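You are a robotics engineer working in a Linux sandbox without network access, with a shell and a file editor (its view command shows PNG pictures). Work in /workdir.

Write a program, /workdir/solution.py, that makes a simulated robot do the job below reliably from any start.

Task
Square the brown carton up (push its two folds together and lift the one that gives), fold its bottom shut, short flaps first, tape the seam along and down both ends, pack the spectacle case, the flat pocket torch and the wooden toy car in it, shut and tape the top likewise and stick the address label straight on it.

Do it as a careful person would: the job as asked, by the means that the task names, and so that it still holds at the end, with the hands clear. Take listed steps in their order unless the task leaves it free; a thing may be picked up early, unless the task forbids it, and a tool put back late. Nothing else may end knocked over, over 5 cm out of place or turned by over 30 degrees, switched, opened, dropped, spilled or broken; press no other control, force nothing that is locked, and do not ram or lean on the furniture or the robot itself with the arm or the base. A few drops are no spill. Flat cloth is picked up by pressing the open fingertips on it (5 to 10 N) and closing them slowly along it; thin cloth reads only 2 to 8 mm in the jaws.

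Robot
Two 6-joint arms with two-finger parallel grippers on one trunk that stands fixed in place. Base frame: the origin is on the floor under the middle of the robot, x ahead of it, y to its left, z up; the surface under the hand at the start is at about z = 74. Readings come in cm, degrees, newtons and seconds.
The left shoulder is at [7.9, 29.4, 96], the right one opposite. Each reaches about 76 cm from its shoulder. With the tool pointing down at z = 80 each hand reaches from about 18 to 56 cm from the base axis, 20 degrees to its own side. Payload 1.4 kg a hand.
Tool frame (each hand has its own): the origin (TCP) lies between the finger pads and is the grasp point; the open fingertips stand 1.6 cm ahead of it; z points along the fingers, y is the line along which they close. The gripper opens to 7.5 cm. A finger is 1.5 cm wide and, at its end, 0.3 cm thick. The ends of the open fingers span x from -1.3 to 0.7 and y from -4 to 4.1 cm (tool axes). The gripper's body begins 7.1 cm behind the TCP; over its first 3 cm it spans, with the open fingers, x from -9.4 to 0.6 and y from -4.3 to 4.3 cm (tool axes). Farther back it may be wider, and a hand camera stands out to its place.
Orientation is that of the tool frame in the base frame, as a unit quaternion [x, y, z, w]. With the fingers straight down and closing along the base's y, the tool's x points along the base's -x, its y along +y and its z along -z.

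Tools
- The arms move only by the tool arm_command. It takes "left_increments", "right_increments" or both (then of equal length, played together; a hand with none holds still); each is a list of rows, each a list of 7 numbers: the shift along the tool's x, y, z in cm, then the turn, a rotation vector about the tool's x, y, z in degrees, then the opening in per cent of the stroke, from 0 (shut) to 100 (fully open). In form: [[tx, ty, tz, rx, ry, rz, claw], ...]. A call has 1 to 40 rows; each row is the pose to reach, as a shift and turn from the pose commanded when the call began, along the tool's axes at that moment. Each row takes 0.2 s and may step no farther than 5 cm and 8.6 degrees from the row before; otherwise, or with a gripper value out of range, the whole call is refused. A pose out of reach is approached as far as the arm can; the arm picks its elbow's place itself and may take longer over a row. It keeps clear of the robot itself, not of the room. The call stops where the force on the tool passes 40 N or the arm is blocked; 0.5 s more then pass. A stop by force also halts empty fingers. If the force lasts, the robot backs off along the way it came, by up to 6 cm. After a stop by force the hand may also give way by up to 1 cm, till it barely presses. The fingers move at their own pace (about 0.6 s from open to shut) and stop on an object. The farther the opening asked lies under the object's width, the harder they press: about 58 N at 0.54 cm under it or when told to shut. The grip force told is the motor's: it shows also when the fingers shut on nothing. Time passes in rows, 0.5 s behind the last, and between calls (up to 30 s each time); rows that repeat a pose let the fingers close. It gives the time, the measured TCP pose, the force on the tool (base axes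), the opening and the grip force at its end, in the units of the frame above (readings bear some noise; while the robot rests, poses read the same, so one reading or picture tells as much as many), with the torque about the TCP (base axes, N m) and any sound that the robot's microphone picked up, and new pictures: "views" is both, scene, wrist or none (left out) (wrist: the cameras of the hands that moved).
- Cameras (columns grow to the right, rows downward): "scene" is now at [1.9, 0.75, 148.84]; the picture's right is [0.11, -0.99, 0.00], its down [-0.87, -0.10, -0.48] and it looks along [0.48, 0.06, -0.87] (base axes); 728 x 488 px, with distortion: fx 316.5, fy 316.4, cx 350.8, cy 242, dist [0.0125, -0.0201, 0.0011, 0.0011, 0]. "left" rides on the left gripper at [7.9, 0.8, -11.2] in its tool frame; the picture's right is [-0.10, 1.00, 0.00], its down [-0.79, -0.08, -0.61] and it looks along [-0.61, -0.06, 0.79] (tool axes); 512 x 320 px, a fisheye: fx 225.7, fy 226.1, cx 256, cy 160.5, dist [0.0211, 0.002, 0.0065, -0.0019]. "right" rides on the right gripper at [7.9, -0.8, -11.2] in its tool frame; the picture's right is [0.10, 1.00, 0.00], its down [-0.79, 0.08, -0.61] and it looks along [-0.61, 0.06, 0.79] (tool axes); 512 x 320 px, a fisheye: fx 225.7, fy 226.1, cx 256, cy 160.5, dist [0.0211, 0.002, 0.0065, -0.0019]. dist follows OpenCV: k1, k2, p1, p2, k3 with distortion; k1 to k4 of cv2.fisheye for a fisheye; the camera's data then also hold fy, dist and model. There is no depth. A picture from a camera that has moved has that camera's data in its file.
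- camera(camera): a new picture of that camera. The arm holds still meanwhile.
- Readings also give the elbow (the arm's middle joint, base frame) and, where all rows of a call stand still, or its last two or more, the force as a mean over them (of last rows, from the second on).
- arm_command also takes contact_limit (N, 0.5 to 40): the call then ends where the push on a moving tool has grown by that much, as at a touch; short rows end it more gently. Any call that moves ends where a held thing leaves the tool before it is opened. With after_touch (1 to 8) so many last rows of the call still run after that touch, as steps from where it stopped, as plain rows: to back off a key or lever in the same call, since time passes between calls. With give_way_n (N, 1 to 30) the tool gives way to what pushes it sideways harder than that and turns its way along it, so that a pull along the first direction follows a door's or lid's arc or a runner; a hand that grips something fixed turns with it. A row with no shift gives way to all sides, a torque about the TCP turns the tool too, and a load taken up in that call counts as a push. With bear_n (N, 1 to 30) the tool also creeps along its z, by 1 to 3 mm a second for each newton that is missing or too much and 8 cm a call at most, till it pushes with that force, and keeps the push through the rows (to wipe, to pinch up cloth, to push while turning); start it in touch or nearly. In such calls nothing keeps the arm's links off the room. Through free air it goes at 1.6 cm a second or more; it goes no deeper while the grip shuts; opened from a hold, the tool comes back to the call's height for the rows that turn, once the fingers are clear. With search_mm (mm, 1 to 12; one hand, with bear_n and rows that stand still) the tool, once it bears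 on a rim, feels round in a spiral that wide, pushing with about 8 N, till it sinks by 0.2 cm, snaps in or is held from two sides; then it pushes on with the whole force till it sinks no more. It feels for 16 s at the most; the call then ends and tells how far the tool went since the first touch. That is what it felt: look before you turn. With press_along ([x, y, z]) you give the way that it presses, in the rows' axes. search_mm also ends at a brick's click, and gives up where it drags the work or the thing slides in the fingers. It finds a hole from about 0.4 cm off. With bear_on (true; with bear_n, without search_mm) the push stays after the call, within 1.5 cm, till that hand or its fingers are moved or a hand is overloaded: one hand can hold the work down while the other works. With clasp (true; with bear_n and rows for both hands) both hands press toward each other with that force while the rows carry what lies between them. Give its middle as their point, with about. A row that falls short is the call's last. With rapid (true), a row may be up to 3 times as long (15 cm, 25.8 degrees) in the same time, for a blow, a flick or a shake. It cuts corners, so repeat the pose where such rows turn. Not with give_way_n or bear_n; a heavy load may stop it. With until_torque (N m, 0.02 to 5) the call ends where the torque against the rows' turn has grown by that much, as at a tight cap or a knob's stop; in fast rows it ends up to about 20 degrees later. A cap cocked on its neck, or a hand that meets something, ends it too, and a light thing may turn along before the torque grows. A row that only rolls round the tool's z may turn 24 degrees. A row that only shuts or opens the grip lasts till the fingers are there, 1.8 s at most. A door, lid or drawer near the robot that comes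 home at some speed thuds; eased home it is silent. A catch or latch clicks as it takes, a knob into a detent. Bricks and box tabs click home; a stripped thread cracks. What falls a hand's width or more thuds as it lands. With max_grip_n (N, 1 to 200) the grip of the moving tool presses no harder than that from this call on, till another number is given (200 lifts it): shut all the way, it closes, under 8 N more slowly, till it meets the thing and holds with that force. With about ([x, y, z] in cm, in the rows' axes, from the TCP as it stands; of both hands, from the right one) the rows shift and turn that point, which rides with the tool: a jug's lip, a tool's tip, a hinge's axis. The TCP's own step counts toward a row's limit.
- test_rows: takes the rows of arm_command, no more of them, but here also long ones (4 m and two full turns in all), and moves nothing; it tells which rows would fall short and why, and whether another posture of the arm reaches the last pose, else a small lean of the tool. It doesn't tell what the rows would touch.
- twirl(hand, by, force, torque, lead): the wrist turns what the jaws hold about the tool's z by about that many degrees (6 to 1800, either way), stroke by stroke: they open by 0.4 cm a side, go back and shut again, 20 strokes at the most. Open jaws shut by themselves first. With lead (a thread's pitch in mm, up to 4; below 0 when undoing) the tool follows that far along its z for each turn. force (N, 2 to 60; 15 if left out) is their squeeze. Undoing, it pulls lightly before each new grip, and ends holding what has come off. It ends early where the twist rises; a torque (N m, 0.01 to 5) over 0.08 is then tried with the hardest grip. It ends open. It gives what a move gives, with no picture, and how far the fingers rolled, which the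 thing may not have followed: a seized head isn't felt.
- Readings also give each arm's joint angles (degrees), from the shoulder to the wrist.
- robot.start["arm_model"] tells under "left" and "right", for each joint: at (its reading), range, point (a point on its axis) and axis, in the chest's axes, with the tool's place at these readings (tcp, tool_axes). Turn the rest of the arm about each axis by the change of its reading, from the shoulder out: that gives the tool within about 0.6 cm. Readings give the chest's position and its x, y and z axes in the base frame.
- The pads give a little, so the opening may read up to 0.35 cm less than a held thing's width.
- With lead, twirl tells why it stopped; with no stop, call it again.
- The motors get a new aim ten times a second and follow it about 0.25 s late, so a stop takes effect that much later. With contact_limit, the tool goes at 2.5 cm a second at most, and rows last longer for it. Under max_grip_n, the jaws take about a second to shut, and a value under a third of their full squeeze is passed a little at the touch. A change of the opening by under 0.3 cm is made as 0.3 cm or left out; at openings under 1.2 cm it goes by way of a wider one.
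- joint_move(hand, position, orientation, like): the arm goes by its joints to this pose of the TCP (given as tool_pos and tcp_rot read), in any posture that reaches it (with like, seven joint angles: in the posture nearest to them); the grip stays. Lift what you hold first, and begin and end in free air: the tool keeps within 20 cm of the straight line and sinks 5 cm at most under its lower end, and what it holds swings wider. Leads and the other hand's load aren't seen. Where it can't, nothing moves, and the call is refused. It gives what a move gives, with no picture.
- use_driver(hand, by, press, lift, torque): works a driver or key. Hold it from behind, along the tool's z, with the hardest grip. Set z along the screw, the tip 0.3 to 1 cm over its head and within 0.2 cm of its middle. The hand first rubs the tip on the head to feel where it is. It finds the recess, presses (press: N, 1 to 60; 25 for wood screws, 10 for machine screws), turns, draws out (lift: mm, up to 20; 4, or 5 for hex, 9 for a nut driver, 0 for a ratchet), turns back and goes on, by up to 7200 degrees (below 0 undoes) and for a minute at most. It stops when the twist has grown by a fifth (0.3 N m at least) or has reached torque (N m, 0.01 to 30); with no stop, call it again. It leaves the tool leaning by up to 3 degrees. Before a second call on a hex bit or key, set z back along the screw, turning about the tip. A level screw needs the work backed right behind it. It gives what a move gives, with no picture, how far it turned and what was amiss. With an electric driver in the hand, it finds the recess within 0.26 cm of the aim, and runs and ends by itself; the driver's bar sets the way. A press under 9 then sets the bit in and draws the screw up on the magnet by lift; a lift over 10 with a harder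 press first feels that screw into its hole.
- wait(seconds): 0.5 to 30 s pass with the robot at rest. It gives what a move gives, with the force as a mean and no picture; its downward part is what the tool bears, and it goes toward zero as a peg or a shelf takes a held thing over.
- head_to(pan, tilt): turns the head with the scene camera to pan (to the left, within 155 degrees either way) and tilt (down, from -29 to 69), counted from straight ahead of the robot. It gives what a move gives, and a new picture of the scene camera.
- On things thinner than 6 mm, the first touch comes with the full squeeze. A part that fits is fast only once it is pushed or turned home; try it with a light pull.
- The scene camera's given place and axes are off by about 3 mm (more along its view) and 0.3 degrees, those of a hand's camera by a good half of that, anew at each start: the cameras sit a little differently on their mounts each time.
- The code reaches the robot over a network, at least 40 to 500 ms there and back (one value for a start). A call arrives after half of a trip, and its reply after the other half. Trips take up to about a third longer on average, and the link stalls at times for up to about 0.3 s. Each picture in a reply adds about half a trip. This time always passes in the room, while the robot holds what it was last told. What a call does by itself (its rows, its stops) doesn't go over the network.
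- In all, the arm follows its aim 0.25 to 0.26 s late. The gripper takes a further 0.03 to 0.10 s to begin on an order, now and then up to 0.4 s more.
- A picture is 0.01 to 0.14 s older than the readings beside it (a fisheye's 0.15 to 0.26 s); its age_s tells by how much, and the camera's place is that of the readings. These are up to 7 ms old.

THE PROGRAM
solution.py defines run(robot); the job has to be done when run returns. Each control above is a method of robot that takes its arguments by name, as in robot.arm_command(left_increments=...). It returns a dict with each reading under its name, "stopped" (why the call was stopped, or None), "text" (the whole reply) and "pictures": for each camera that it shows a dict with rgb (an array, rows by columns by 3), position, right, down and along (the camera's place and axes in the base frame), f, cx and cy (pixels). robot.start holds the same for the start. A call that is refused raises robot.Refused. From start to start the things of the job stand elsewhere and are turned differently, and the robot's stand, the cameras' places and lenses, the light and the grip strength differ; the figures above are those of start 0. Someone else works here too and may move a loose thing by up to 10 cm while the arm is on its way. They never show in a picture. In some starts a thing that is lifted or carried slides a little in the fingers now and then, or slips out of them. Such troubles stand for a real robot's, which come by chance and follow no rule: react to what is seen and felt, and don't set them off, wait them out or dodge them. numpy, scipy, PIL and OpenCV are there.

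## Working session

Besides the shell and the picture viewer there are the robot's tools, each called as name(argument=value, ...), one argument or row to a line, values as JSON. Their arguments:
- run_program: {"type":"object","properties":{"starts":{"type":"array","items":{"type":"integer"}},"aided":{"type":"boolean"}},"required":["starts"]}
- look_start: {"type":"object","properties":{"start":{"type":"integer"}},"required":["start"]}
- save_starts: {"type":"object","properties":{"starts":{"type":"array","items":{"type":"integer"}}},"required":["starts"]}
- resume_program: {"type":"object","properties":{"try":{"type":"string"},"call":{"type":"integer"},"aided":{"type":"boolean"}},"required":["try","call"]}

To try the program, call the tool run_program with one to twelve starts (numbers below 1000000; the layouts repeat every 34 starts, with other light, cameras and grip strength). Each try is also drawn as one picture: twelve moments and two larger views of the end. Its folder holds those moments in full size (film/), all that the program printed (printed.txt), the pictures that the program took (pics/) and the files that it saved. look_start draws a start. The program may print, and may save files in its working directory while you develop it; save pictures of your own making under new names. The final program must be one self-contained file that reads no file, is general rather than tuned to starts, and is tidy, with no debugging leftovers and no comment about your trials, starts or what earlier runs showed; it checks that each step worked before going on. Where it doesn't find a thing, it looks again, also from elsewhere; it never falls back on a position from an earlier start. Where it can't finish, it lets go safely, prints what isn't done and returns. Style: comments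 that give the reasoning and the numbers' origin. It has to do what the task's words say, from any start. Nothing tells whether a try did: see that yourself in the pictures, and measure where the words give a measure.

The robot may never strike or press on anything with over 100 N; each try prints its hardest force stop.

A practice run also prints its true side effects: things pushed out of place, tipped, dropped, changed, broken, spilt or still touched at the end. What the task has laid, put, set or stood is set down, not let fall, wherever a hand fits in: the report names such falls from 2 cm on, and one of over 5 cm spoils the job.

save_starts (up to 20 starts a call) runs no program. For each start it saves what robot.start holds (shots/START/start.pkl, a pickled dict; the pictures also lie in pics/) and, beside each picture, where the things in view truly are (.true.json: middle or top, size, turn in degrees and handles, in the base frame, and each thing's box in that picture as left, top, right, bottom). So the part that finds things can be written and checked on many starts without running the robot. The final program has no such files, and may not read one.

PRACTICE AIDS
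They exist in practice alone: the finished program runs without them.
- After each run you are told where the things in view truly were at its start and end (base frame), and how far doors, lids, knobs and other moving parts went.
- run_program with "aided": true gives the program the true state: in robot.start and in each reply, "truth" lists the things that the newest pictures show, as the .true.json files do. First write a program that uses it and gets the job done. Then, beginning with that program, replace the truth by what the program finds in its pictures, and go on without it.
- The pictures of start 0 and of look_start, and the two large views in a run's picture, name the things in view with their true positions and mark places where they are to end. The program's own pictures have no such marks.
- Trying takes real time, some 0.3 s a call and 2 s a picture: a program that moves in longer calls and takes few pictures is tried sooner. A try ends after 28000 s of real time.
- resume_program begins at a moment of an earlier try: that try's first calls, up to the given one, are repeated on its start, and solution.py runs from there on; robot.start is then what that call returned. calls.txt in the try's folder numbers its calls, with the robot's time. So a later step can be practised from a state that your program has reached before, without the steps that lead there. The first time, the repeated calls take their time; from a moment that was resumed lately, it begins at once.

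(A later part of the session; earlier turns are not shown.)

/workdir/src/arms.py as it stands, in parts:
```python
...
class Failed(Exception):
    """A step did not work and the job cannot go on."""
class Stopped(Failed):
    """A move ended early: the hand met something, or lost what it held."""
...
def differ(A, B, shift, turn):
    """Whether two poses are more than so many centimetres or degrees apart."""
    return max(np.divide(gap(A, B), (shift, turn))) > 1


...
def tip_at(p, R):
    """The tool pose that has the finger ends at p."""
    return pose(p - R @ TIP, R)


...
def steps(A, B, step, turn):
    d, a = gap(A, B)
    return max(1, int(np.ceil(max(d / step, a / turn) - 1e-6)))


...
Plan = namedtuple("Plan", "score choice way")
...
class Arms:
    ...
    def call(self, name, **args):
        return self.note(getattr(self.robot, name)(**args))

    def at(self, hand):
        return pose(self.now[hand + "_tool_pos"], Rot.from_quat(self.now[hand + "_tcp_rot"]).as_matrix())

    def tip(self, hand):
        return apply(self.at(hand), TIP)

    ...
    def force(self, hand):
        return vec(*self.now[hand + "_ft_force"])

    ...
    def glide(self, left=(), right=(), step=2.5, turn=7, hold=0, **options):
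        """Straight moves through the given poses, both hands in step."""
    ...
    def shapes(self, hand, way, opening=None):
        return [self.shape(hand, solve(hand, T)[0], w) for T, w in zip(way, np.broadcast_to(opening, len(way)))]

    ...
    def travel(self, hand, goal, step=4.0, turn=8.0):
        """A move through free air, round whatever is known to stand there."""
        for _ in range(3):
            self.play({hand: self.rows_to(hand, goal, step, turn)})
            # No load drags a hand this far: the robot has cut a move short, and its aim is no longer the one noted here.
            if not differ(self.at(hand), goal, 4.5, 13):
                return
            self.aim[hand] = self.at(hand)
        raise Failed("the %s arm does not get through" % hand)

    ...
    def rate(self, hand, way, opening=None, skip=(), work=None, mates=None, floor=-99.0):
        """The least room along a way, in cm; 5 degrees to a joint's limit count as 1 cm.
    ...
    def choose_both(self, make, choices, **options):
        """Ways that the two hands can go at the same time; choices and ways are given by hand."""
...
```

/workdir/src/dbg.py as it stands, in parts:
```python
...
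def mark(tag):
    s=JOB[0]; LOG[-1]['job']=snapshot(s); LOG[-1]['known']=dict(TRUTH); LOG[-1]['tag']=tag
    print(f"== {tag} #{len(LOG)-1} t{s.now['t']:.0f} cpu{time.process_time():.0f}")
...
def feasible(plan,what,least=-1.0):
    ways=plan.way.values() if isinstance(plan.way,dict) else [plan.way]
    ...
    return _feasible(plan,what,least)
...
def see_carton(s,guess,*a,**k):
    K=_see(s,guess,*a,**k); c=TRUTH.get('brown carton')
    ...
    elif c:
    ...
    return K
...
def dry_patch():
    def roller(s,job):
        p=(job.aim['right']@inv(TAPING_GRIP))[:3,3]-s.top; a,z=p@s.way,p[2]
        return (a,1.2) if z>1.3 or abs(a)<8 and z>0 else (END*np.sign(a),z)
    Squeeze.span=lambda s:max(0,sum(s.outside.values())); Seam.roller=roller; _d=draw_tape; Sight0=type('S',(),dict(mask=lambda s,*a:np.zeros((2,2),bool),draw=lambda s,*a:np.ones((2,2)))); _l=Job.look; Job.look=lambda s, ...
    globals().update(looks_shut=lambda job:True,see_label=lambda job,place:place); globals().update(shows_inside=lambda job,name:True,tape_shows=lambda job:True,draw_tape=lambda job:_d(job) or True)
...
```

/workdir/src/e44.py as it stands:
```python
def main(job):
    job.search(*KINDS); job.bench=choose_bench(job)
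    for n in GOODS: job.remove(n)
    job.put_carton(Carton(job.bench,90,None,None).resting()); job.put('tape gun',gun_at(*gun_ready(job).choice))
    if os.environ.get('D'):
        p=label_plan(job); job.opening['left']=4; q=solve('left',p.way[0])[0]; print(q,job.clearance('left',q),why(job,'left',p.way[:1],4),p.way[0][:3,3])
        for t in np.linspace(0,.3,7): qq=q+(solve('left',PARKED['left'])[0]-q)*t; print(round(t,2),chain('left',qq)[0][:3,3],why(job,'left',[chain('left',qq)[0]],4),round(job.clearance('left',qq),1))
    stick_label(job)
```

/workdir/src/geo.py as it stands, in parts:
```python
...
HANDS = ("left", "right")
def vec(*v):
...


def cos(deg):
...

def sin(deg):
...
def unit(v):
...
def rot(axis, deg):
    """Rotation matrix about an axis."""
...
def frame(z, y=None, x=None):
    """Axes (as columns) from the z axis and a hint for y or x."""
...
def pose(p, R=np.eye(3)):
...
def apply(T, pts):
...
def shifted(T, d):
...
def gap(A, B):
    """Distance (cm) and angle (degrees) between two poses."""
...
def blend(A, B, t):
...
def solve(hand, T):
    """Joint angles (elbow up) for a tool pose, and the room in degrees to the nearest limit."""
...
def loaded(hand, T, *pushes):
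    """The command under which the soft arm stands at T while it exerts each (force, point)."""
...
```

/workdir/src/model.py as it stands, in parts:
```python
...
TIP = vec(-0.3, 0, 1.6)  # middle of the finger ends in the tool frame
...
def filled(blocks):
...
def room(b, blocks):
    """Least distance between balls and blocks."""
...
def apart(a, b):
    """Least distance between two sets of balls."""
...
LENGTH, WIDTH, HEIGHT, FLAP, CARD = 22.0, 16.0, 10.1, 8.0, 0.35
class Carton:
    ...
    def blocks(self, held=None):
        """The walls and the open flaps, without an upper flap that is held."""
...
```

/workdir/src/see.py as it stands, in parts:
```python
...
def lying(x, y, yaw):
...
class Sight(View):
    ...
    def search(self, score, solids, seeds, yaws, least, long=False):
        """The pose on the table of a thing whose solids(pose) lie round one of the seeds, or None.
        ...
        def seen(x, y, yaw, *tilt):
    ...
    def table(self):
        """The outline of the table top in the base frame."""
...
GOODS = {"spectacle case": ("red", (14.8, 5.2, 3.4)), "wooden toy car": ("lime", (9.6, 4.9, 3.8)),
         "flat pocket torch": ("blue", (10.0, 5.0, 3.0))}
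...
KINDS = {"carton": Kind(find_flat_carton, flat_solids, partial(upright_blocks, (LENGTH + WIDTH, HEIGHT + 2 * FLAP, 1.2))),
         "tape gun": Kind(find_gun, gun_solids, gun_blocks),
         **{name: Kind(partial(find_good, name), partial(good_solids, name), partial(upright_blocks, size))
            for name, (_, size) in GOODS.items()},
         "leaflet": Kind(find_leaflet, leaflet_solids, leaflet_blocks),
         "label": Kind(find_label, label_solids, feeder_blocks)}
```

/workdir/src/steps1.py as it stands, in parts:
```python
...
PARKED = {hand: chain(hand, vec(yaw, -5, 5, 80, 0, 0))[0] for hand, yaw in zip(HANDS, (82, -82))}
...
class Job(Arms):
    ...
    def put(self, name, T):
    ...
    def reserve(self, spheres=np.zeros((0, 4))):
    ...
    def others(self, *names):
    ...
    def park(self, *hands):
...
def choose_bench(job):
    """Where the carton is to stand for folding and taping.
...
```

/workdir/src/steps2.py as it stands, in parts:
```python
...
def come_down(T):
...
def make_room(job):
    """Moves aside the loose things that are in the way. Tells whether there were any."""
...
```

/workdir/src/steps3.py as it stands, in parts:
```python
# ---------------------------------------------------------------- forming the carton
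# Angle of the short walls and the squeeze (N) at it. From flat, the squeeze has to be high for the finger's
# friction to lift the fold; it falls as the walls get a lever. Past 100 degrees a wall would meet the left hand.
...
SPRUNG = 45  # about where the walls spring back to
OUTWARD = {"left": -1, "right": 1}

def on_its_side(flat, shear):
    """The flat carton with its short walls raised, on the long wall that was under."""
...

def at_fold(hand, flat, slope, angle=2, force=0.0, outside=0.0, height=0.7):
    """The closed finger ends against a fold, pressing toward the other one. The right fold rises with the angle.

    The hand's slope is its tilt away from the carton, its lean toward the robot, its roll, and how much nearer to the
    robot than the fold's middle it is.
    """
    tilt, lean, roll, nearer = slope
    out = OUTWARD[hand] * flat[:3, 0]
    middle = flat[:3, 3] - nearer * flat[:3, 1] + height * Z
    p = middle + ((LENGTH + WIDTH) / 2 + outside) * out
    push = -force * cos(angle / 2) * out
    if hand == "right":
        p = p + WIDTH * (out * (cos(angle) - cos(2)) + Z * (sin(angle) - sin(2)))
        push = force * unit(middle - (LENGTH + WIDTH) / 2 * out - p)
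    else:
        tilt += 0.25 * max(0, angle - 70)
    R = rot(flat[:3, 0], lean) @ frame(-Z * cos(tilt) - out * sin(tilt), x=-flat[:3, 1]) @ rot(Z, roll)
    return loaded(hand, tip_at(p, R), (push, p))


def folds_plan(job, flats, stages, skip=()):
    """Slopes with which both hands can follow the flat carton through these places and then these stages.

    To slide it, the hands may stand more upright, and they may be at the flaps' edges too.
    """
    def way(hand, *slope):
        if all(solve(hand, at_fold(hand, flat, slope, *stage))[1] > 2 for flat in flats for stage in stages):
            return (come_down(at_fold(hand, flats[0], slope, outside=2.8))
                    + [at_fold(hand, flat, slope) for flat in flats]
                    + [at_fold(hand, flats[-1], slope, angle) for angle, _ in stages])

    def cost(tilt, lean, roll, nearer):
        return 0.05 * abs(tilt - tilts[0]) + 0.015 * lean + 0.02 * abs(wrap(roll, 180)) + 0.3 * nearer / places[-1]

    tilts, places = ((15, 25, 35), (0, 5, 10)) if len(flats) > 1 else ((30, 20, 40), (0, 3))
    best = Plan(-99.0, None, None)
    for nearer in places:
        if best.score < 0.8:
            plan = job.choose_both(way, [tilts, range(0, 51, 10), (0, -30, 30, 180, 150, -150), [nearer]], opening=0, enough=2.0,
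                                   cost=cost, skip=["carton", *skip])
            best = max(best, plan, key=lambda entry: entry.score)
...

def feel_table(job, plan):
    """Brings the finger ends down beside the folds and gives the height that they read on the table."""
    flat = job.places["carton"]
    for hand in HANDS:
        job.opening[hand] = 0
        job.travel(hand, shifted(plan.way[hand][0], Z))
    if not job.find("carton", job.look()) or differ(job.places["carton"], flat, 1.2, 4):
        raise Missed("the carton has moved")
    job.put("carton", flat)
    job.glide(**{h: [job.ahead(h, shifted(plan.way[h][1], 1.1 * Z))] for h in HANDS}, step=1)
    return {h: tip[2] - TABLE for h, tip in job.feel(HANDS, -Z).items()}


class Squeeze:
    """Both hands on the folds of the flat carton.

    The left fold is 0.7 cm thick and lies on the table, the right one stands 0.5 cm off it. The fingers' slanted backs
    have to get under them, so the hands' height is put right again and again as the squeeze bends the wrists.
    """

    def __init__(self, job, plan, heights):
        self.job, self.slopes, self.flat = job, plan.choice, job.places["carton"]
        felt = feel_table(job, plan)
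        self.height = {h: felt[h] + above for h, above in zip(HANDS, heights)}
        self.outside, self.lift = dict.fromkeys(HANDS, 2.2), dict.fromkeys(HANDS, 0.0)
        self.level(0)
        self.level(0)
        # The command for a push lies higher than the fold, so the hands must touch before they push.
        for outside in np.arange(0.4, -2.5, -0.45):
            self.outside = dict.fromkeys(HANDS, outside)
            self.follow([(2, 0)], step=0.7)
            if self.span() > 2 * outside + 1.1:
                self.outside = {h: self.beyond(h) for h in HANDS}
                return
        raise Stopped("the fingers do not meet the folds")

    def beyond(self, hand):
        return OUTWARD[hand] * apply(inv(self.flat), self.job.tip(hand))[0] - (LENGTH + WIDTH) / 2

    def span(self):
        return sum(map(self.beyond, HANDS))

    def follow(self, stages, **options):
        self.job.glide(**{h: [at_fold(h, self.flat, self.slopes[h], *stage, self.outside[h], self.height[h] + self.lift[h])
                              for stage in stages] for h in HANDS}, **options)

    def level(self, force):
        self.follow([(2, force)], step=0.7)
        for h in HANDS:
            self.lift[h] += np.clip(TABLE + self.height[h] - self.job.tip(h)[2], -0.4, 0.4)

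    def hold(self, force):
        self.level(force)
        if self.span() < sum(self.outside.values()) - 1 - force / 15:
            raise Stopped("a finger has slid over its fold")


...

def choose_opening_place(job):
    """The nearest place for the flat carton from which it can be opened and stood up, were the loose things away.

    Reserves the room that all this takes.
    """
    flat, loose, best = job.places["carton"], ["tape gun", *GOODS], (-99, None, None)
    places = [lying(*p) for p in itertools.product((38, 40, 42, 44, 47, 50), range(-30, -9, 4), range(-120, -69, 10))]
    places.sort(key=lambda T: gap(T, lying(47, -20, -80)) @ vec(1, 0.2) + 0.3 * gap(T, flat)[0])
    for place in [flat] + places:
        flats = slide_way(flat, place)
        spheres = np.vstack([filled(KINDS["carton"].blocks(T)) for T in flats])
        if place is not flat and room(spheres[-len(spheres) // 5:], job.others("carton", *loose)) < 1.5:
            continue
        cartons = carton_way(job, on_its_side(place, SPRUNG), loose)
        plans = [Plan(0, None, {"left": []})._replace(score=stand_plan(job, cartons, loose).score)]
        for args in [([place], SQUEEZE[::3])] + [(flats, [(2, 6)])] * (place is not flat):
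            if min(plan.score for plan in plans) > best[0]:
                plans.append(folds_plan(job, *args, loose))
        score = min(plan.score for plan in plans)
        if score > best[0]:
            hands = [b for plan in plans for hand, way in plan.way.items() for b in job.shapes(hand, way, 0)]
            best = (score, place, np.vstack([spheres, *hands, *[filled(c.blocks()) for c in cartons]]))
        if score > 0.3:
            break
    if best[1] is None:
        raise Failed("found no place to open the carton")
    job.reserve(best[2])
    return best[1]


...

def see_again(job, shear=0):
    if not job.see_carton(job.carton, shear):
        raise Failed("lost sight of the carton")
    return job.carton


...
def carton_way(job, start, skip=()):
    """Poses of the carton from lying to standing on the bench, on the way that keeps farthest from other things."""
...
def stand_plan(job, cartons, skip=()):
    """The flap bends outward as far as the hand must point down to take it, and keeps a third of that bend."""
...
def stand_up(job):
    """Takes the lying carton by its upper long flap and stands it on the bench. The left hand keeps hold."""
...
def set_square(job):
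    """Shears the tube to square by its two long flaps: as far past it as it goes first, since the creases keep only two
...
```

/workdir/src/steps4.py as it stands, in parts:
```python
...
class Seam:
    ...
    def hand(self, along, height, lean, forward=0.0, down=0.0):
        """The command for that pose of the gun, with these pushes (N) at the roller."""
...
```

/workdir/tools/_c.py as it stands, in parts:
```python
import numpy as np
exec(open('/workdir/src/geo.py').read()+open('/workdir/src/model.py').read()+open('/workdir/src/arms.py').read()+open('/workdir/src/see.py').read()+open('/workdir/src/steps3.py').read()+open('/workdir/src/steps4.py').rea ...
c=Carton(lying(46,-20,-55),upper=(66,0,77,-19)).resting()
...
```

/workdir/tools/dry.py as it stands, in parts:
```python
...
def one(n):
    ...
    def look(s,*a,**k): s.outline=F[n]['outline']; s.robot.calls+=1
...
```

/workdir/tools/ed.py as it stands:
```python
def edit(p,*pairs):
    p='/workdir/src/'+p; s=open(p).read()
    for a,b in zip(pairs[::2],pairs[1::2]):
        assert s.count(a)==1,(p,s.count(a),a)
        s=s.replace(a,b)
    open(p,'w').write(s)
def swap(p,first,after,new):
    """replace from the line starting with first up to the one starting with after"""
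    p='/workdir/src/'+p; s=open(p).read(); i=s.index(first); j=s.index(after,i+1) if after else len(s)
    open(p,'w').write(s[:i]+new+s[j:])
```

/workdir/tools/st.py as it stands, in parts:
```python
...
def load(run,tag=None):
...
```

```bash
cd /workdir
cat > /tmp/p2.py <<'EOF'
exec(open('/workdir/tools/ed.py').read())
f='steps3.py'
swap(f,'# Angle of the short walls','OUTWARD =','''# Angle of the short walls and the squeeze (N) at it, which falls as the walls get a lever. Past 100 degrees a wall
# would meet the left hand.
SQUEEZE = [(2, 24), (4, 24), (7, 23), (12, 18), (20, 13), (35, 8), (50, 6), (70, 4), (90, 4), (102, 4)]
SPRUNG = 45  # about where the walls spring back to
''')
swap(f,'def at_fold(','def feel_table(','''def at_fold(hand, flat, slope, angle=2, force=0.0, outside=0.0, height=0.7):
    """The closed finger ends against a fold, pressing toward the other one. The right fold rises with the angle.

    The hand's slope is its tilt away from the carton, its lean toward the robot, a half turn or none, and how much nearer
    to the robot than the fold's middle it is. A leaning hand rolls, so that the lowest corner of its finger ends leads.
    """
    tilt, lean, roll, nearer = slope
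    out = OUTWARD[hand] * flat[:3, 0]
    middle = flat[:3, 3] - nearer * flat[:3, 1] + height * Z
    p = middle + ((LENGTH + WIDTH) / 2 + outside) * out
    push = -force * cos(angle / 2) * out
    if hand == "right":
        p = p + WIDTH * (out * (cos(angle) - cos(2)) + Z * (sin(angle) - sin(2)))
        push = force * unit(middle - (LENGTH + WIDTH) / 2 * out - p)
    else:
        p = p + np.clip(angle - 50, 0, 40) / 80 * Z
        tilt += max(0, angle - 100 + 0.75 * (90 - 2 * tilt)) * 0.4
    R = frame(-Z * cos(tilt) - out * sin(tilt), x=-flat[:3, 1]) @ rot(Z, roll + OUTWARD[hand] * min(lean, 20))
    return loaded(hand, tip_at(p, rot(flat[:3, 0], lean) @ R), (push, p))


def folds_plan(job, stages, skip=()):
    """Slopes with which both hands can follow the carton through stages of its flat place, the angle and the force.

    If they only slide it, the hands may stand more upright, and they may be at the flaps' edges too.
    """
    def way(hand, tilt, lean, roll, nearer):
        slope = tilt, lean, roll, nearer
        if not (lean and roll) and all(solve(hand, at_fold(hand, flat, slope, *stage))[1] > 2 for flat, *stage in stages):
            return (come_down(at_fold(hand, stages[0][0], slope, outside=2.8))
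                    + [at_fold(hand, flat, slope, angle) for flat, angle, _ in stages])

    def cost(tilt, lean, roll, nearer):
        return 0.04 * abs(tilt - tilts[0]) + 0.015 * lean + 0.3 * nearer / places[-1]

    tilts, places = ((28, 20, 36), (0, 3)) if stages[-1][1] > 2 else ((15, 25, 35), (0, 5, 10))
    best = Plan(-99.0, None, None)
    for nearer in places:
        if best.score < 0.8:
            plan = job.choose_both(way, [tilts, range(0, 51, 10), (0, 180), [nearer]], opening=0, enough=2.0, cost=cost,
                                   skip=["carton", *skip])
            best = max(best, plan, key=lambda entry: entry.score)
    return best


''')
swap(f,'class Squeeze:','def choose_opening_place(','''class Squeeze:
    """Both hands on the folds of the flat carton.

    Pushed at its outer corners the carton is at dead centre, and only a push at the creases between the two layers opens
    it. These lie 0.35 and 0.9 cm over the table. So the hands' height is put right again and again as the wrists bend.
    """

    def __init__(self, job, plan, heights, angle=2):
        self.job, self.slopes, self.flat, self.angle = job, plan.choice, job.places["carton"], angle
        felt = feel_table(job, plan)
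        self.height = {h: felt[h] + above for h, above in zip(HANDS, heights)}
        self.outside, self.lift = dict.fromkeys(HANDS, 2.2), dict.fromkeys(HANDS, 0.0)
        self.level(0)
        self.level(0)
        # The command for a push lies higher than the fold, so the hands must touch before they push.
        for outside in np.arange(0.4, -2.5, -0.45):
            self.outside = dict.fromkeys(HANDS, outside)
            self.follow([(angle, 0)], step=0.7)
            if self.slack() < -1.1:
                self.outside = {h: outside + self.behind(h) for h in HANDS}
                return
        raise Stopped("the fingers do not meet the folds")

    def unloaded(self, hand):
        return apply(at_fold(hand, self.flat, self.slopes[hand], self.angle, 0, self.outside[hand], self.height[hand]), TIP)

    def behind(self, hand):
        return OUTWARD[hand] * self.flat[:3, 0] @ (self.job.tip(hand) - self.unloaded(hand))

    def slack(self):
        """How much nearer to each other the finger ends are than they should be."""
        return -sum(map(self.behind, HANDS))

    def follow(self, stages, **options):
        # Each newton bends the hand down by 0.013 cm more than it reads.
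        self.job.glide(**{h: [at_fold(h, self.flat, self.slopes[h], angle, force, self.outside[h],
                                      self.height[h] + self.lift[h] + 0.013 * force) for angle, force in stages]
                          for h in HANDS}, **options)
        self.angle = stages[-1][0]

    def level(self, force):
        self.follow([(self.angle, force)], step=0.7)
        for h in HANDS:
            self.lift[h] += np.clip(self.unloaded(h)[2] + 0.013 * force - self.job.tip(h)[2], -0.4, 0.4)

    def hold(self, force):
        self.level(force)
        if self.slack() > 1 + force / 12:
            raise Stopped("a finger has slid over its fold")


def leave_folds(job, flat):
    job.glide(**{h: [shifted(job.aim[h], out * OUTWARD[h] * flat[:3, 0] + up * (Z - 0.3 * X)) for out, up in ((3, 1.5), (3, 7))]
                 for h in HANDS if differ(job.aim[h], PARKED[h], 15, 180)})


def slide_way(flat, goal, count=0):
    return [blend(flat, goal, t) for t in np.linspace(0, 1, count or 1 + steps(flat, goal, 2.5, 5))]


def sliding(flat, goal):
    return [(place, 2, 5) for place in slide_way(flat, goal, 4)]


def opening(flat, goal):
    return ([(flat, *stage) for stage in SQUEEZE[0:8:3]] + [(place, 90, 4) for place in slide_way(flat, goal, 3)]
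            + [(goal, *SQUEEZE[-1]), (goal, SPRUNG, 0)])


def slide_carton(job, goal):
    """Slides the flat carton between the finger ends, which just clear the table."""
    flat = job.places["carton"]
    squeeze = Squeeze(job, feasible(folds_plan(job, sliding(flat, goal)), "slide the carton", -2.5), (0.2, 0.6))
    for squeeze.flat in slide_way(flat, goal):
        squeeze.hold(3.5)
    squeeze.level(0)
    leave_folds(job, goal)


def open_carton(job, goal, height, harder):
    """Squeezes the two folds together and lifts the right one on its arc. Held open, the carton is easy to shift to where
    it is wanted next. Gives the carton as it is then seen."""
    flat = job.places["carton"]
    squeeze = Squeeze(job, feasible(folds_plan(job, opening(flat, goal)), "reach the carton's folds", -2.5), (0.15, height))
    stages = [(angle, min(31, force * harder)) for angle, force in SQUEEZE]
    for share in (0.3, 0.55, 0.8, 1):
        squeeze.hold(share * stages[0][1])
    squeeze.follow(stages[:6], step=1)
    # At 35 degrees, a carton that has come up flat keeps the hands 4 cm farther apart.
    if squeeze.slack() < -1.8:
        squeeze.follow([(20, 8), (7, 6), (2, 5), (2, 0)], step=1)
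        raise Stopped("the fold does not give")
    squeeze.follow(SQUEEZE[6:9], step=1)
    for squeeze.flat in slide_way(flat, goal)[1:]:
        squeeze.follow(SQUEEZE[8:9], step=1.3)
    squeeze.follow(SQUEEZE[9:], step=1)
    job.call("wait", seconds=8)
    squeeze.follow([(90, 3), (70, 2), (55, 1), (SPRUNG, 0)], step=1.5)
    leave_folds(job, goal)
    shift = (squeeze.outside["right"] - squeeze.outside["left"]) / 2
    return job.see_carton(on_its_side(goal @ pose(shift * X), SPRUNG), shear=SPRUNG - 2)


''')
swap(f,'def choose_opening_place(','def see_again(','''def choose_places(job):
    """Where to open the carton, which is where it lies if the hands have room there, and where to leave it for standing
    it up. The loose things are taken to be away, and the room that all this takes is reserved."""
    flat, loose = job.places["carton"], ["tape gun", *GOODS]
    fixed = job.others("carton", *loose)
    places = [lying(*p) for p in itertools.product((38, 41, 44, 47, 50), range(-30, -9, 4), range(-120, -69, 10))]
    places = [T for T in places if room(filled(KINDS["carton"].blocks(T)), fixed) > 1.5]

    def first_good(candidates, rate, good):
        best = (-99, None, None)
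        for place in candidates:
            best = max(best, (*rate(place, best[0]), place), key=lambda entry: entry[0])
            if best[0] > good:
                break
        if best[1] is None:
            raise Failed("found no place to open the carton")
        return best[1:]

    def rate_opening(place, to_beat):
        plans = [folds_plan(job, opening(place, place), loose)]
        if place is not flat and plans[0].score > to_beat:
            plans.append(folds_plan(job, sliding(flat, place), loose))
        return min(plan.score for plan in plans), plans

    def rate_leaving(place, to_beat):
        plans = [stand_plan(job, carton_way(job, on_its_side(place, SPRUNG), loose), loose)]
        plans[0] = plans[0]._replace(way={"left": plans[0].way})
        if plans[0].score > to_beat:
            plans.append(folds_plan(job, opening(start, place), loose))
        return min(plans[0].score, plans[-1].score + 1), plans

    before, start = first_good([flat] + sorted(places, key=lambda T: gap(T, flat) @ vec(1, 0.3)), rate_opening, -0.2)
    places.sort(key=lambda T: gap(T, lying(48, -20, -85)) @ vec(1, 0.2) + 0.3 * gap(T, start)[0])
    after, goal = first_good([start] + places, rate_leaving, 0.8)
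    swept = [KINDS["carton"].blocks(T) for T in slide_way(flat, start) + slide_way(start, goal)]
    swept += [carton.blocks() for carton in carton_way(job, on_its_side(goal, SPRUNG), loose)]
    hands = [b for plan in before + after for hand, way in plan.way.items() for b in job.shapes(hand, way, 0)]
    job.reserve(np.vstack([*map(filled, swept), *hands]))
    return start, goal


def square_up(job):
    """From try to try, the right hand meets its fold at another height and the squeeze gets harder."""
    tries = [(0.9, 1), (1.1, 1.15), (0.75, 1.3), (1.0, 1.3), (1.25, 1.3), (0.6, 1.3), (0.9, 1.3)]
    for _ in range(16):
        start, goal = choose_places(job)
        if make_room(job):
            continue
        try:
            if differ(start, job.places["carton"], 0.01, 1):
                slide_carton(job, start)
            elif tries:
                carton = open_carton(job, goal, *tries.pop(0))
                if carton and carton.shear > 18:
                    job.reserve()
                    return
        except Stopped:
            leave_folds(job, start)
        except Missed:
            pass
        job.put("carton", start)
        job.search("carton")
    raise Failed("the carton did not open")


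''')
edit('arms.py','''            # No load drags a hand this far: the robot has cut a move short, and its aim is no longer the one noted here.
            if not differ(self.at(hand), goal, 4.5, 13):''','''            # No friction or load drags a hand this far: the robot has cut a move short, and its aim is not the one noted here.
            if not differ(self.at(hand), goal, *((4.5, 13) if len(self.load[hand]) else (1.1, 5))):''')
edit('dbg.py',"Squeeze.span=lambda s:max(0,sum(s.outside.values()));","Squeeze.slack=lambda s:-1.2;")
open('/workdir/src/dbg.py','a').write('''
_follow=Squeeze.follow
def follow(s,stages,**k):
    if not KEEP.get('probe') or DRY or len(stages)<3 or stages[0][0]>stages[-1][0]: return _follow(s,stages,**k)
    for st in stages:
        _follow(s,[st],**k); j=s.job; j.look(); c=TRUTH['brown carton']; w=[TRUTH[n]['now'] for n in('left wall','right wall') if n in TRUTH]
        print('     cmd',st[0],round(st[1]),'true',w[:1],'tilt',c['tilt'],'z',c['centre'][2],'slack %.1f'%s.slack(),*[(j.tip(h)[2]-s.unloaded(h)[2]).round(1) for h in HANDS],*[j.force(h)[1:].round() for h in HANDS])
Squeeze.follow=follow
''')
open('/workdir/src/e45.py','w').write('''def main(job):
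    KEEP['probe']=1; KEEP['plans']=1
    job.search(*KINDS); job.bench=choose_bench(job); mark('survey')
    square_up(job); job.park('right'); stand_up(job); set_square(job)
''')
EOF
./py /tmp/p2.py && ./build e45 && (time ./py tools/dry.py -h 2>&1 | cut -c1-1500 | tail -40)
```

```text
0: cpu 15 46 -23 -57 moves 0 | 1: cpu 6 46 -23 -57 moves 3 | 2: cpu 66 46 -23 -57 moves 2 slid 50 -26 -80 | 3: cpu 4 46 -23 -57 moves 0 | 4: cpu 25 46 -23 -57 moves 1 | 5: cpu 2 46 -23 -57 moves 2 | 6: cpu 25 46 -23 -57 moves 1 | 7: cpu 8 46 -23 -57 moves 2 slid 50 -22 -70 | 8: cpu 2 47 -23 -56 moves 1 | 9: cpu 26 41 -25 -60 moves 2 | 10: cpu 2 46 -23 -57 moves 1 | 11: cpu 2 46 -23 -57 moves 2 | 12: cpu 8 38 -26 -63 moves 1 | 13: cpu 2 46 -23 -57 moves 2 | 14: cpu 2 47 -23 -56 moves 1 | 15: cpu 26 46 -23 -57 moves 2 | 16: cpu 2 46 -23 -57 moves 2 | 17: cpu 8 46 -23 -57 moves 2 | 18: cpu 2 47 -23 -56 moves 1 | 19: cpu 7 46 -23 -57 moves 2 | 20: cpu 5 46 -23 -57 moves 1 | 21: cpu 2 46 -23 -57 moves 2 | 22: cpu 18 43 -24 -59 moves 1 | 23: cpu 10 46 -23 -57 moves 1 | 24: cpu 2 46 -23 -57 moves 1 | 25: cpu 24 42 -25 -60 moves 2 | 26: cpu 19 46 -23 -57 moves 3 | 27: cpu 8 46 -23 -57 moves 1 | 28: cpu 30 45 -23 -58 moves 1 | 29: cpu 8 46 -23 -57 moves 1 | 30: cpu 21 46 -23 -57 moves 2 | 31: cpu 31 44 -24 -58 moves 2 | 32: cpu 3 46 -23 -57 moves 2 | 33: cpu 28 43 -24 -59 moves 3
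reach the carton's folds l label@8 r reach@0 => 2:-0.6 25:-1.6 
reach the carton's folds l label@8 r q3@4 => 6:-1.2 
move the flat pocket torch  => 8:0.0 
reach the carton's folds l label@8 r tape gun@1 => 9:-1.0 31:-1.2 
reach the carton's folds l label@9 r q3@0 => 12:0.1 
stand the carton up l q3@0 => 12:-1.0 
reach the carton's folds l label@8 r q3@0 => 22:0.2 
stand the carton up l work6/ball11@6 => 22:-0.6 
stand the carton up l own@0 => 25:-0.2 31:-0.4 33:-0.2 
real	3m46.524s
user	7m23.046s
sys	0m0.388s
```

```bash
cd /workdir && tail -5 solution.py && ls runs | tail -2
```

```text
Squeeze.follow=follow
def main(job):
    KEEP['probe']=1; KEEP['plans']=1
    job.search(*KINDS); job.bench=choose_bench(job); mark('survey')
    square_up(job); job.park('right'); stand_up(job); set_square(job)
070_start8
070_start9
```

run_program(
  starts=[0,1,2,8],
  aided=true,
)

```text
start 0: the program ran to its end; ended at 536 s after 214 calls; force stops 1, the hardest at 45 N; side effects: none; picture: runs/071_start0/film.png
truly, at the start (base frame, cm): brown carton middle [37.0, -12.0, 74.2], turned -90.0 degrees; spectacle case middle [32.8, 26.2, 75.7], turned -44.0 degrees; brown carton inside top [32.5, -12.0, 82.3], turned -90.0 degrees; flat pocket torch middle [51.1, 25.9, 75.5], turned 157.0 degrees; wooden toy car middle [27.4, 6.9, 75.9], turned -165.0 degrees; address label middle [56.5, 13.0, 81.5], turned -90.0 degrees; brown carton left bottom flap middle [28.3, -9.0, 74.8], turned to 0.0 degrees (shut 90.0, open 0.0); brown carton front bottom flap middle [27.9, -12.0, 74.2], turned to 0.0 degrees (shut 90.0, open 0.0); brown carton left wall middle [37.0, -9.0, 74.8], turned to 2.0 degrees (shut 90.0, open 0.0); brown carton back bottom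 flap middle [27.9, -28.0, 75.1], turned to 0.0 degrees (shut 90.0, open 0.0); label feeder middle [59.1, 13.0, 77.7], turned -90.0 degrees; brown carton left top flap middle [45.7, -9.0, 74.8], turned to 0.0 degrees (shut 90.0, open 0.0); brown carton back wall middle [37.0, -28.0, 75.1], turned to 178.0 degrees (shut 90.0, open 0.0); brown carton front top flap middle [46.1, -12.0, 74.2], turned to 0.0 degrees (shut 90.0, open 0.0); brown carton back top flap middle [46.1, -28.0, 75.1], turned to 0.0 degrees (shut 90.0, open 0.0)
truly, at the end (base frame, cm): spectacle case middle [32.8, 26.2, 75.7], turned -44.0 degrees; brown carton inside top [32.4, -9.1, 82.3], turned -91.0 degrees; wooden toy car middle [28.3, 12.7, 75.9], turned -125.0 degrees; brown carton right bottom flap middle [27.8, -26.9, 78.5], turned to -0.0 degrees (shut 90.0, open 0.0); brown carton back bottom flap middle [27.5, -22.6, 83.1], turned to 0.0 degrees (shut 90.0, open 0.0); blue tape gun middle [37.8, -59.4, 76.9], turned 10.0 degrees; brown carton right wall middle [36.5, -27.1, 78.5], turned to 32.4 degrees (shut 90.0, open 0.0); brown carton back wall middle [36.6, -22.7, 83.1], turned to 147.6 degrees (shut 90.0, open 0.0)
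truly, parts that move: brown carton left bottom flap turns from 90 (shut) to 0 (open) degrees: 0 at the start, 0 to 0 on the way, 0 at the end; brown carton front bottom flap turns from 90 (shut) to 0 (open) degrees: 0 at the start, 0 to 0.2 on the way, 0.2 at the end; brown carton left wall turns from 90 (shut) to 0 (open) degrees: 2 at the start, 2 to 90.8 on the way, 32.4 at the end; brown carton back bottom flap turns from 90 (shut) to 0 (open) degrees: 0 at the start, 0 to 0 on the way, 0 at the end; brown carton left top flap turns from 90 (shut) to 0 (open) degrees: 0 at the start, 0 to 0 on the way, 0 at the end; brown carton back wall turns from 90 (shut) to 0 (open) degrees: 178 at the start, 89.2 to 178 on the way, 147.6 at the end; brown carton front top flap turns from 90 (shut) to 0 (open) degrees: 0 at the start, 0 to 0.2 on the way, 0.2 at the end; brown carton back top flap turns from 90 (shut) to 0 (open) degrees: 0 at the start, 0 to 0 on the way, 0 at the end

start 1: the program ran to its end; ended at 108 s after 41 calls; force stops 0; side effects: none; picture: runs/071_start1/film.png
truly, at the start (base frame, cm): brown carton middle [49.8, -10.0, 74.2], turned -83.0 degrees; spectacle case middle [57.0, 23.7, 75.7], turned -165.0 degrees; brown carton inside top [45.4, -10.5, 82.3], turned -83.0 degrees; flat pocket torch middle [46.6, 11.4, 75.5], turned -27.0 degrees; wooden toy car middle [31.8, 3.1, 75.9], turned -92.0 degrees; address label middle [66.5, 7.7, 81.5], turned -64.0 degrees; brown carton front bottom flap middle [40.7, -11.1, 74.2], turned to 0.0 degrees (shut 90.0, open 0.0); brown carton back bottom flap middle [42.6, -26.9, 75.1], turned to 0.0 degrees (shut 90.0, open 0.0); brown carton left bottom flap middle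 [40.8, -8.0, 74.8], turned to 0.0 degrees (shut 90.0, open 0.0); brown carton back wall middle [51.7, -25.9, 75.1], turned to 178.0 degrees (shut 90.0, open 0.0); brown carton left wall middle [49.4, -7.0, 74.8], turned to 2.0 degrees (shut 90.0, open 0.0); brown carton front top flap middle [58.9, -8.9, 74.2], turned to 0.0 degrees (shut 90.0, open 0.0); brown carton left top flap middle [58.1, -6.0, 74.8], turned to 0.0 degrees (shut 90.0, open 0.0); brown carton back top flap middle [60.7, -24.8, 75.1], turned to 0.0 degrees (shut 90.0, open 0.0); label feeder middle [68.9, 8.9, 77.7], turned -64.0 degrees; blue tape gun middle [45.8, -54.8, 76.9], turned 24.0 degrees
truly, at the end (base frame, cm): brown carton middle [49.8, -10.0, 74.2], turned -83.0 degrees; brown carton inside top [45.4, -10.5, 82.3], turned -83.0 degrees; flat pocket torch middle [43.1, 18.0, 75.5], turned -31.0 degrees; wooden toy car middle [31.8, 3.1, 75.9], turned -92.0 degrees
truly, parts that move: brown carton front bottom flap turns from 90 (shut) to 0 (open) degrees: 0 at the start, 0 to 0 on the way, 0 at the end; brown carton back bottom flap turns from 90 (shut) to 0 (open) degrees: 0 at the start, 0 to 0 on the way, 0 at the end; brown carton left bottom flap turns from 90 (shut) to 0 (open) degrees: 0 at the start, 0 to 0 on the way, 0 at the end; brown carton back wall turns from 90 (shut) to 0 (open) degrees: 178 at the start, 178 to 178 on the way, 178 at the end; brown carton left wall turns from 90 (shut) to 0 (open) degrees: 2 at the start, 2 to 2 on the way, 2 at the end; brown carton front top flap turns from 90 (shut) to 0 (open) degrees: 0 at the start, 0 to 0 on the way, 0 at the end; brown carton left top flap turns from 90 (shut) to 0 (open) degrees: 0 at the start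, 0 to 0 on the way, 0 at the end; brown carton back top flap turns from 90 (shut) to 0 (open) degrees: 0 at the start, 0 to 0 on the way, 0 at the end

start 2: the program ran to its end; ended at 691 s after 285 calls; force stops 1, the hardest at 40 N; side effects: none; picture: runs/071_start2/film.png
truly, at the start (base frame, cm): spectacle case middle [51.0, 19.5, 75.7], turned 174.0 degrees; brown carton inside top [49.5, -17.8, 82.3], turned -90.0 degrees; flat pocket torch middle [39.0, 1.5, 75.5], turned 166.0 degrees; wooden toy car middle [28.2, 8.7, 75.9], turned -93.0 degrees; address label middle [52.3, 5.1, 81.5], turned -94.0 degrees; brown carton front bottom flap middle [44.9, -17.8, 74.2], turned to 0.0 degrees (shut 90.0, open 0.0); brown carton left bottom flap middle [45.3, -14.7, 74.8], turned to 0.0 degrees (shut 90.0, open 0.0); brown carton back bottom flap middle [44.8, -33.7, 75.1], turned to 0.0 degrees (shut 90.0, open 0.0); brown carton left wall middle [54.0, -14.8, 74.8], turned to 2.0 degrees (shut 90.0, open 0.0); brown carton back wall middle [53.9, -33.8, 75.1], turned to 178.0 degrees (shut 90.0, open 0.0); brown carton left top flap middle [62.8, -14.8, 74.8], turned to 0.0 degrees (shut 90.0, open 0.0); brown carton front top flap middle [63.1, -17.8, 74.2], turned to 0.0 degrees (shut 90.0, open 0.0); label feeder middle [54.9, 5.0, 77.7], turned -94.0 degrees; brown carton back top flap middle [63.1, -33.8, 75.1], turned to 0.0 degrees (shut 90.0, open 0.0); blue tape gun middle [41.7, -52.6, 76.9], turned 12.0 degrees
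truly, at the end (base frame, cm): brown carton middle [44.6, -28.2, 74.2], turned -93.0 degrees; spectacle case middle [51.0, 19.5, 75.7], turned 174.0 degrees; brown carton inside top [40.1, -28.0, 82.3], turned -93.0 degrees; flat pocket torch middle [39.2, 10.6, 75.5], turned 146.0 degrees; wooden toy car middle [28.2, 8.7, 75.9], turned -93.0 degrees; address label middle [52.3, 5.1, 81.5], turned -94.0 degrees; brown carton back bottom flap middle [34.8, -41.1, 83.3], turned to 0.2 degrees (shut 90.0, open 0.0); brown carton right bottom flap middle [35.0, -45.6, 78.6], turned to 0.2 degrees (shut 90.0, open 0.0); brown carton back wall middle [43.9, -41.6, 83.4], turned to 146.6 degrees (shut 90.0, open 0.0); blue tape gun middle [32.4, -74.1, 76.9], turned -1.0 degrees
truly, parts that move: brown carton front bottom flap turns from 90 (shut) to 0 (open) degrees: 0 at the start, 0 to 1.2 on the way, 0.6 at the end; brown carton left bottom flap turns from 90 (shut) to 0 (open) degrees: 0 at the start, 0 to 0.9 on the way, 0.7 at the end; brown carton back bottom flap turns from 90 (shut) to 0 (open) degrees: 0 at the start, 0 to 0.2 on the way, 0.2 at the end; brown carton left wall turns from 90 (shut) to 0 (open) degrees: 2 at the start, 2 to 92.8 on the way, 37.4 at the end; brown carton back wall turns from 90 (shut) to 0 (open) degrees: 178 at the start, 87.2 to 178 on the way, 146.6 at the end; brown carton left top flap turns from 90 (shut) to 0 (open) degrees: 0 at the start, 0 to 0.2 on the way, 0.2 at the end; brown carton front top flap turns from 90 (shut) to 0 (open) degrees: 0 at the start, 0 to 1.1 on the way, 0.9 at the end; brown carton back top flap turns from 90 (shut) to 0 (open) degrees: 0 at the start, 0 to 0.1 on the way, 0.1 at the end

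start 8: the program ran to its end; ended at 169 s after 86 calls; force stops 0; side effects: lost carton back bottom is still touched; lost carton left bottom is still touched; picture: runs/071_start8/film.png
truly, at the start (base frame, cm): brown carton middle [52.0, -17.0, 74.2], turned -90.0 degrees; spectacle case middle [45.7, 24.6, 75.7], turned 23.0 degrees; brown carton inside top [47.5, -17.0, 82.3], turned -90.0 degrees; flat pocket torch middle [55.4, -1.6, 75.5], turned -163.0 degrees; wooden toy car middle [50.3, 13.2, 75.9], turned -11.0 degrees; address label middle [71.5, 8.0, 81.5], turned -90.0 degrees; brown carton left bottom flap middle [43.3, -14.0, 74.8], turned to 0.0 degrees (shut 90.0, open 0.0); brown carton front bottom flap middle [42.9, -17.0, 74.2], turned to 0.0 degrees (shut 90.0, open 0.0); brown carton back bottom flap middle [42.9, -33.0, 75.1], turned to 0.0 degrees (shut 90.0, open 0.0); brown carton left wall middle [52.0, -14.0, 74.8], turned to 2.0 degrees (shut 90.0, open 0.0); brown carton back wall middle [52.0, -33.0, 75.1], turned to 178.0 degrees (shut 90.0, open 0.0); brown carton left top flap middle [60.7, -14.0, 74.8], turned to 0.0 degrees (shut 90.0, open 0.0); brown carton front top flap middle [61.1, -17.0, 74.2], turned to 0.0 degrees (shut 90.0, open 0.0); brown carton back top flap middle [61.1, -33.0, 75.1], turned to 0.0 degrees (shut 90.0, open 0.0)
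truly, at the end (base frame, cm): brown carton middle [41.4, -12.4, 86.7], turned -59.0 degrees; spectacle case middle [45.7, 24.6, 75.7], turned 23.0 degrees; flat pocket torch middle [39.9, 6.9, 75.5], turned -149.0 degrees; wooden toy car middle [50.3, 13.2, 75.9], turned -11.0 degrees; address label middle [71.5, 8.0, 81.5], turned -90.0 degrees; brown carton back bottom flap middle [55.3, -18.7, 97.7], turned to -5.2 degrees (shut 90.0, open 0.0); brown carton back wall middle [56.5, -17.9, 88.7], turned to 142.0 degrees (shut 90.0, open 0.0); brown carton left bottom flap middle [41.8, -6.5, 96.3], turned to -0.0 degrees (shut 90.0, open 0.0); brown carton front bottom flap middle [39.9, -13.3, 95.7], turned to 0.3 degrees (shut 90.0, open 0.0); brown carton left wall middle [43.3, -5.6, 87.7], turned to 38.0 degrees (shut 90.0, open 0.0); brown carton back top flap middle [58.0, -17.0, 79.7], turned to 0.0 degrees (shut 90.0, open 0.0); brown carton right top flap middle [56.0, -23.9, 79.1], turned to -0.0 degrees (shut 90.0, open 0.0); brown carton left top flap middle [44.8, -4.5, 79.2], turned to -3.6 degrees (shut 90.0, open 0.0); brown carton front top flap middle [43.3, -11.2, 77.9], turned to 6.9 degrees (shut 90.0, open 0.0); label feeder middle [74.1, 8.0, 77.7], turned -90.0 degrees; carton leaflet middle [89.9, -31.0, 87.3], turned -90.0 degrees
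truly, parts that move: brown carton left bottom flap turns from 90 (shut) to 0 (open) degrees: 0 at the start, 0 to 0.1 on the way, -0 at the end; brown carton front bottom flap turns from 90 (shut) to 0 (open) degrees: 0 at the start, 0 to 0.3 on the way, 0.3 at the end; brown carton back bottom flap turns from 90 (shut) to 0 (open) degrees: 0 at the start, -5.3 to 0.4 on the way, -5.2 at the end; brown carton left wall turns from 90 (shut) to 0 (open) degrees: 2 at the start, 2 to 102.4 on the way, 38 at the end; brown carton back wall turns from 90 (shut) to 0 (open) degrees: 178 at the start, 77.6 to 178 on the way, 142 at the end; brown carton left top flap turns from 90 (shut) to 0 (open) degrees: 0 at the start, -3.6 to 0 on the way, -3.6 at the end; brown carton front top flap turns from 90 (shut) to 0 (open) degrees: 0 at the start, 0 to 6.9 on the way, 6.9 at the end; brown carton back top flap turns from 90 (shut) to 0 (open) degrees: 0 at the start, 0 to 0 on the way, 0 at the end
```

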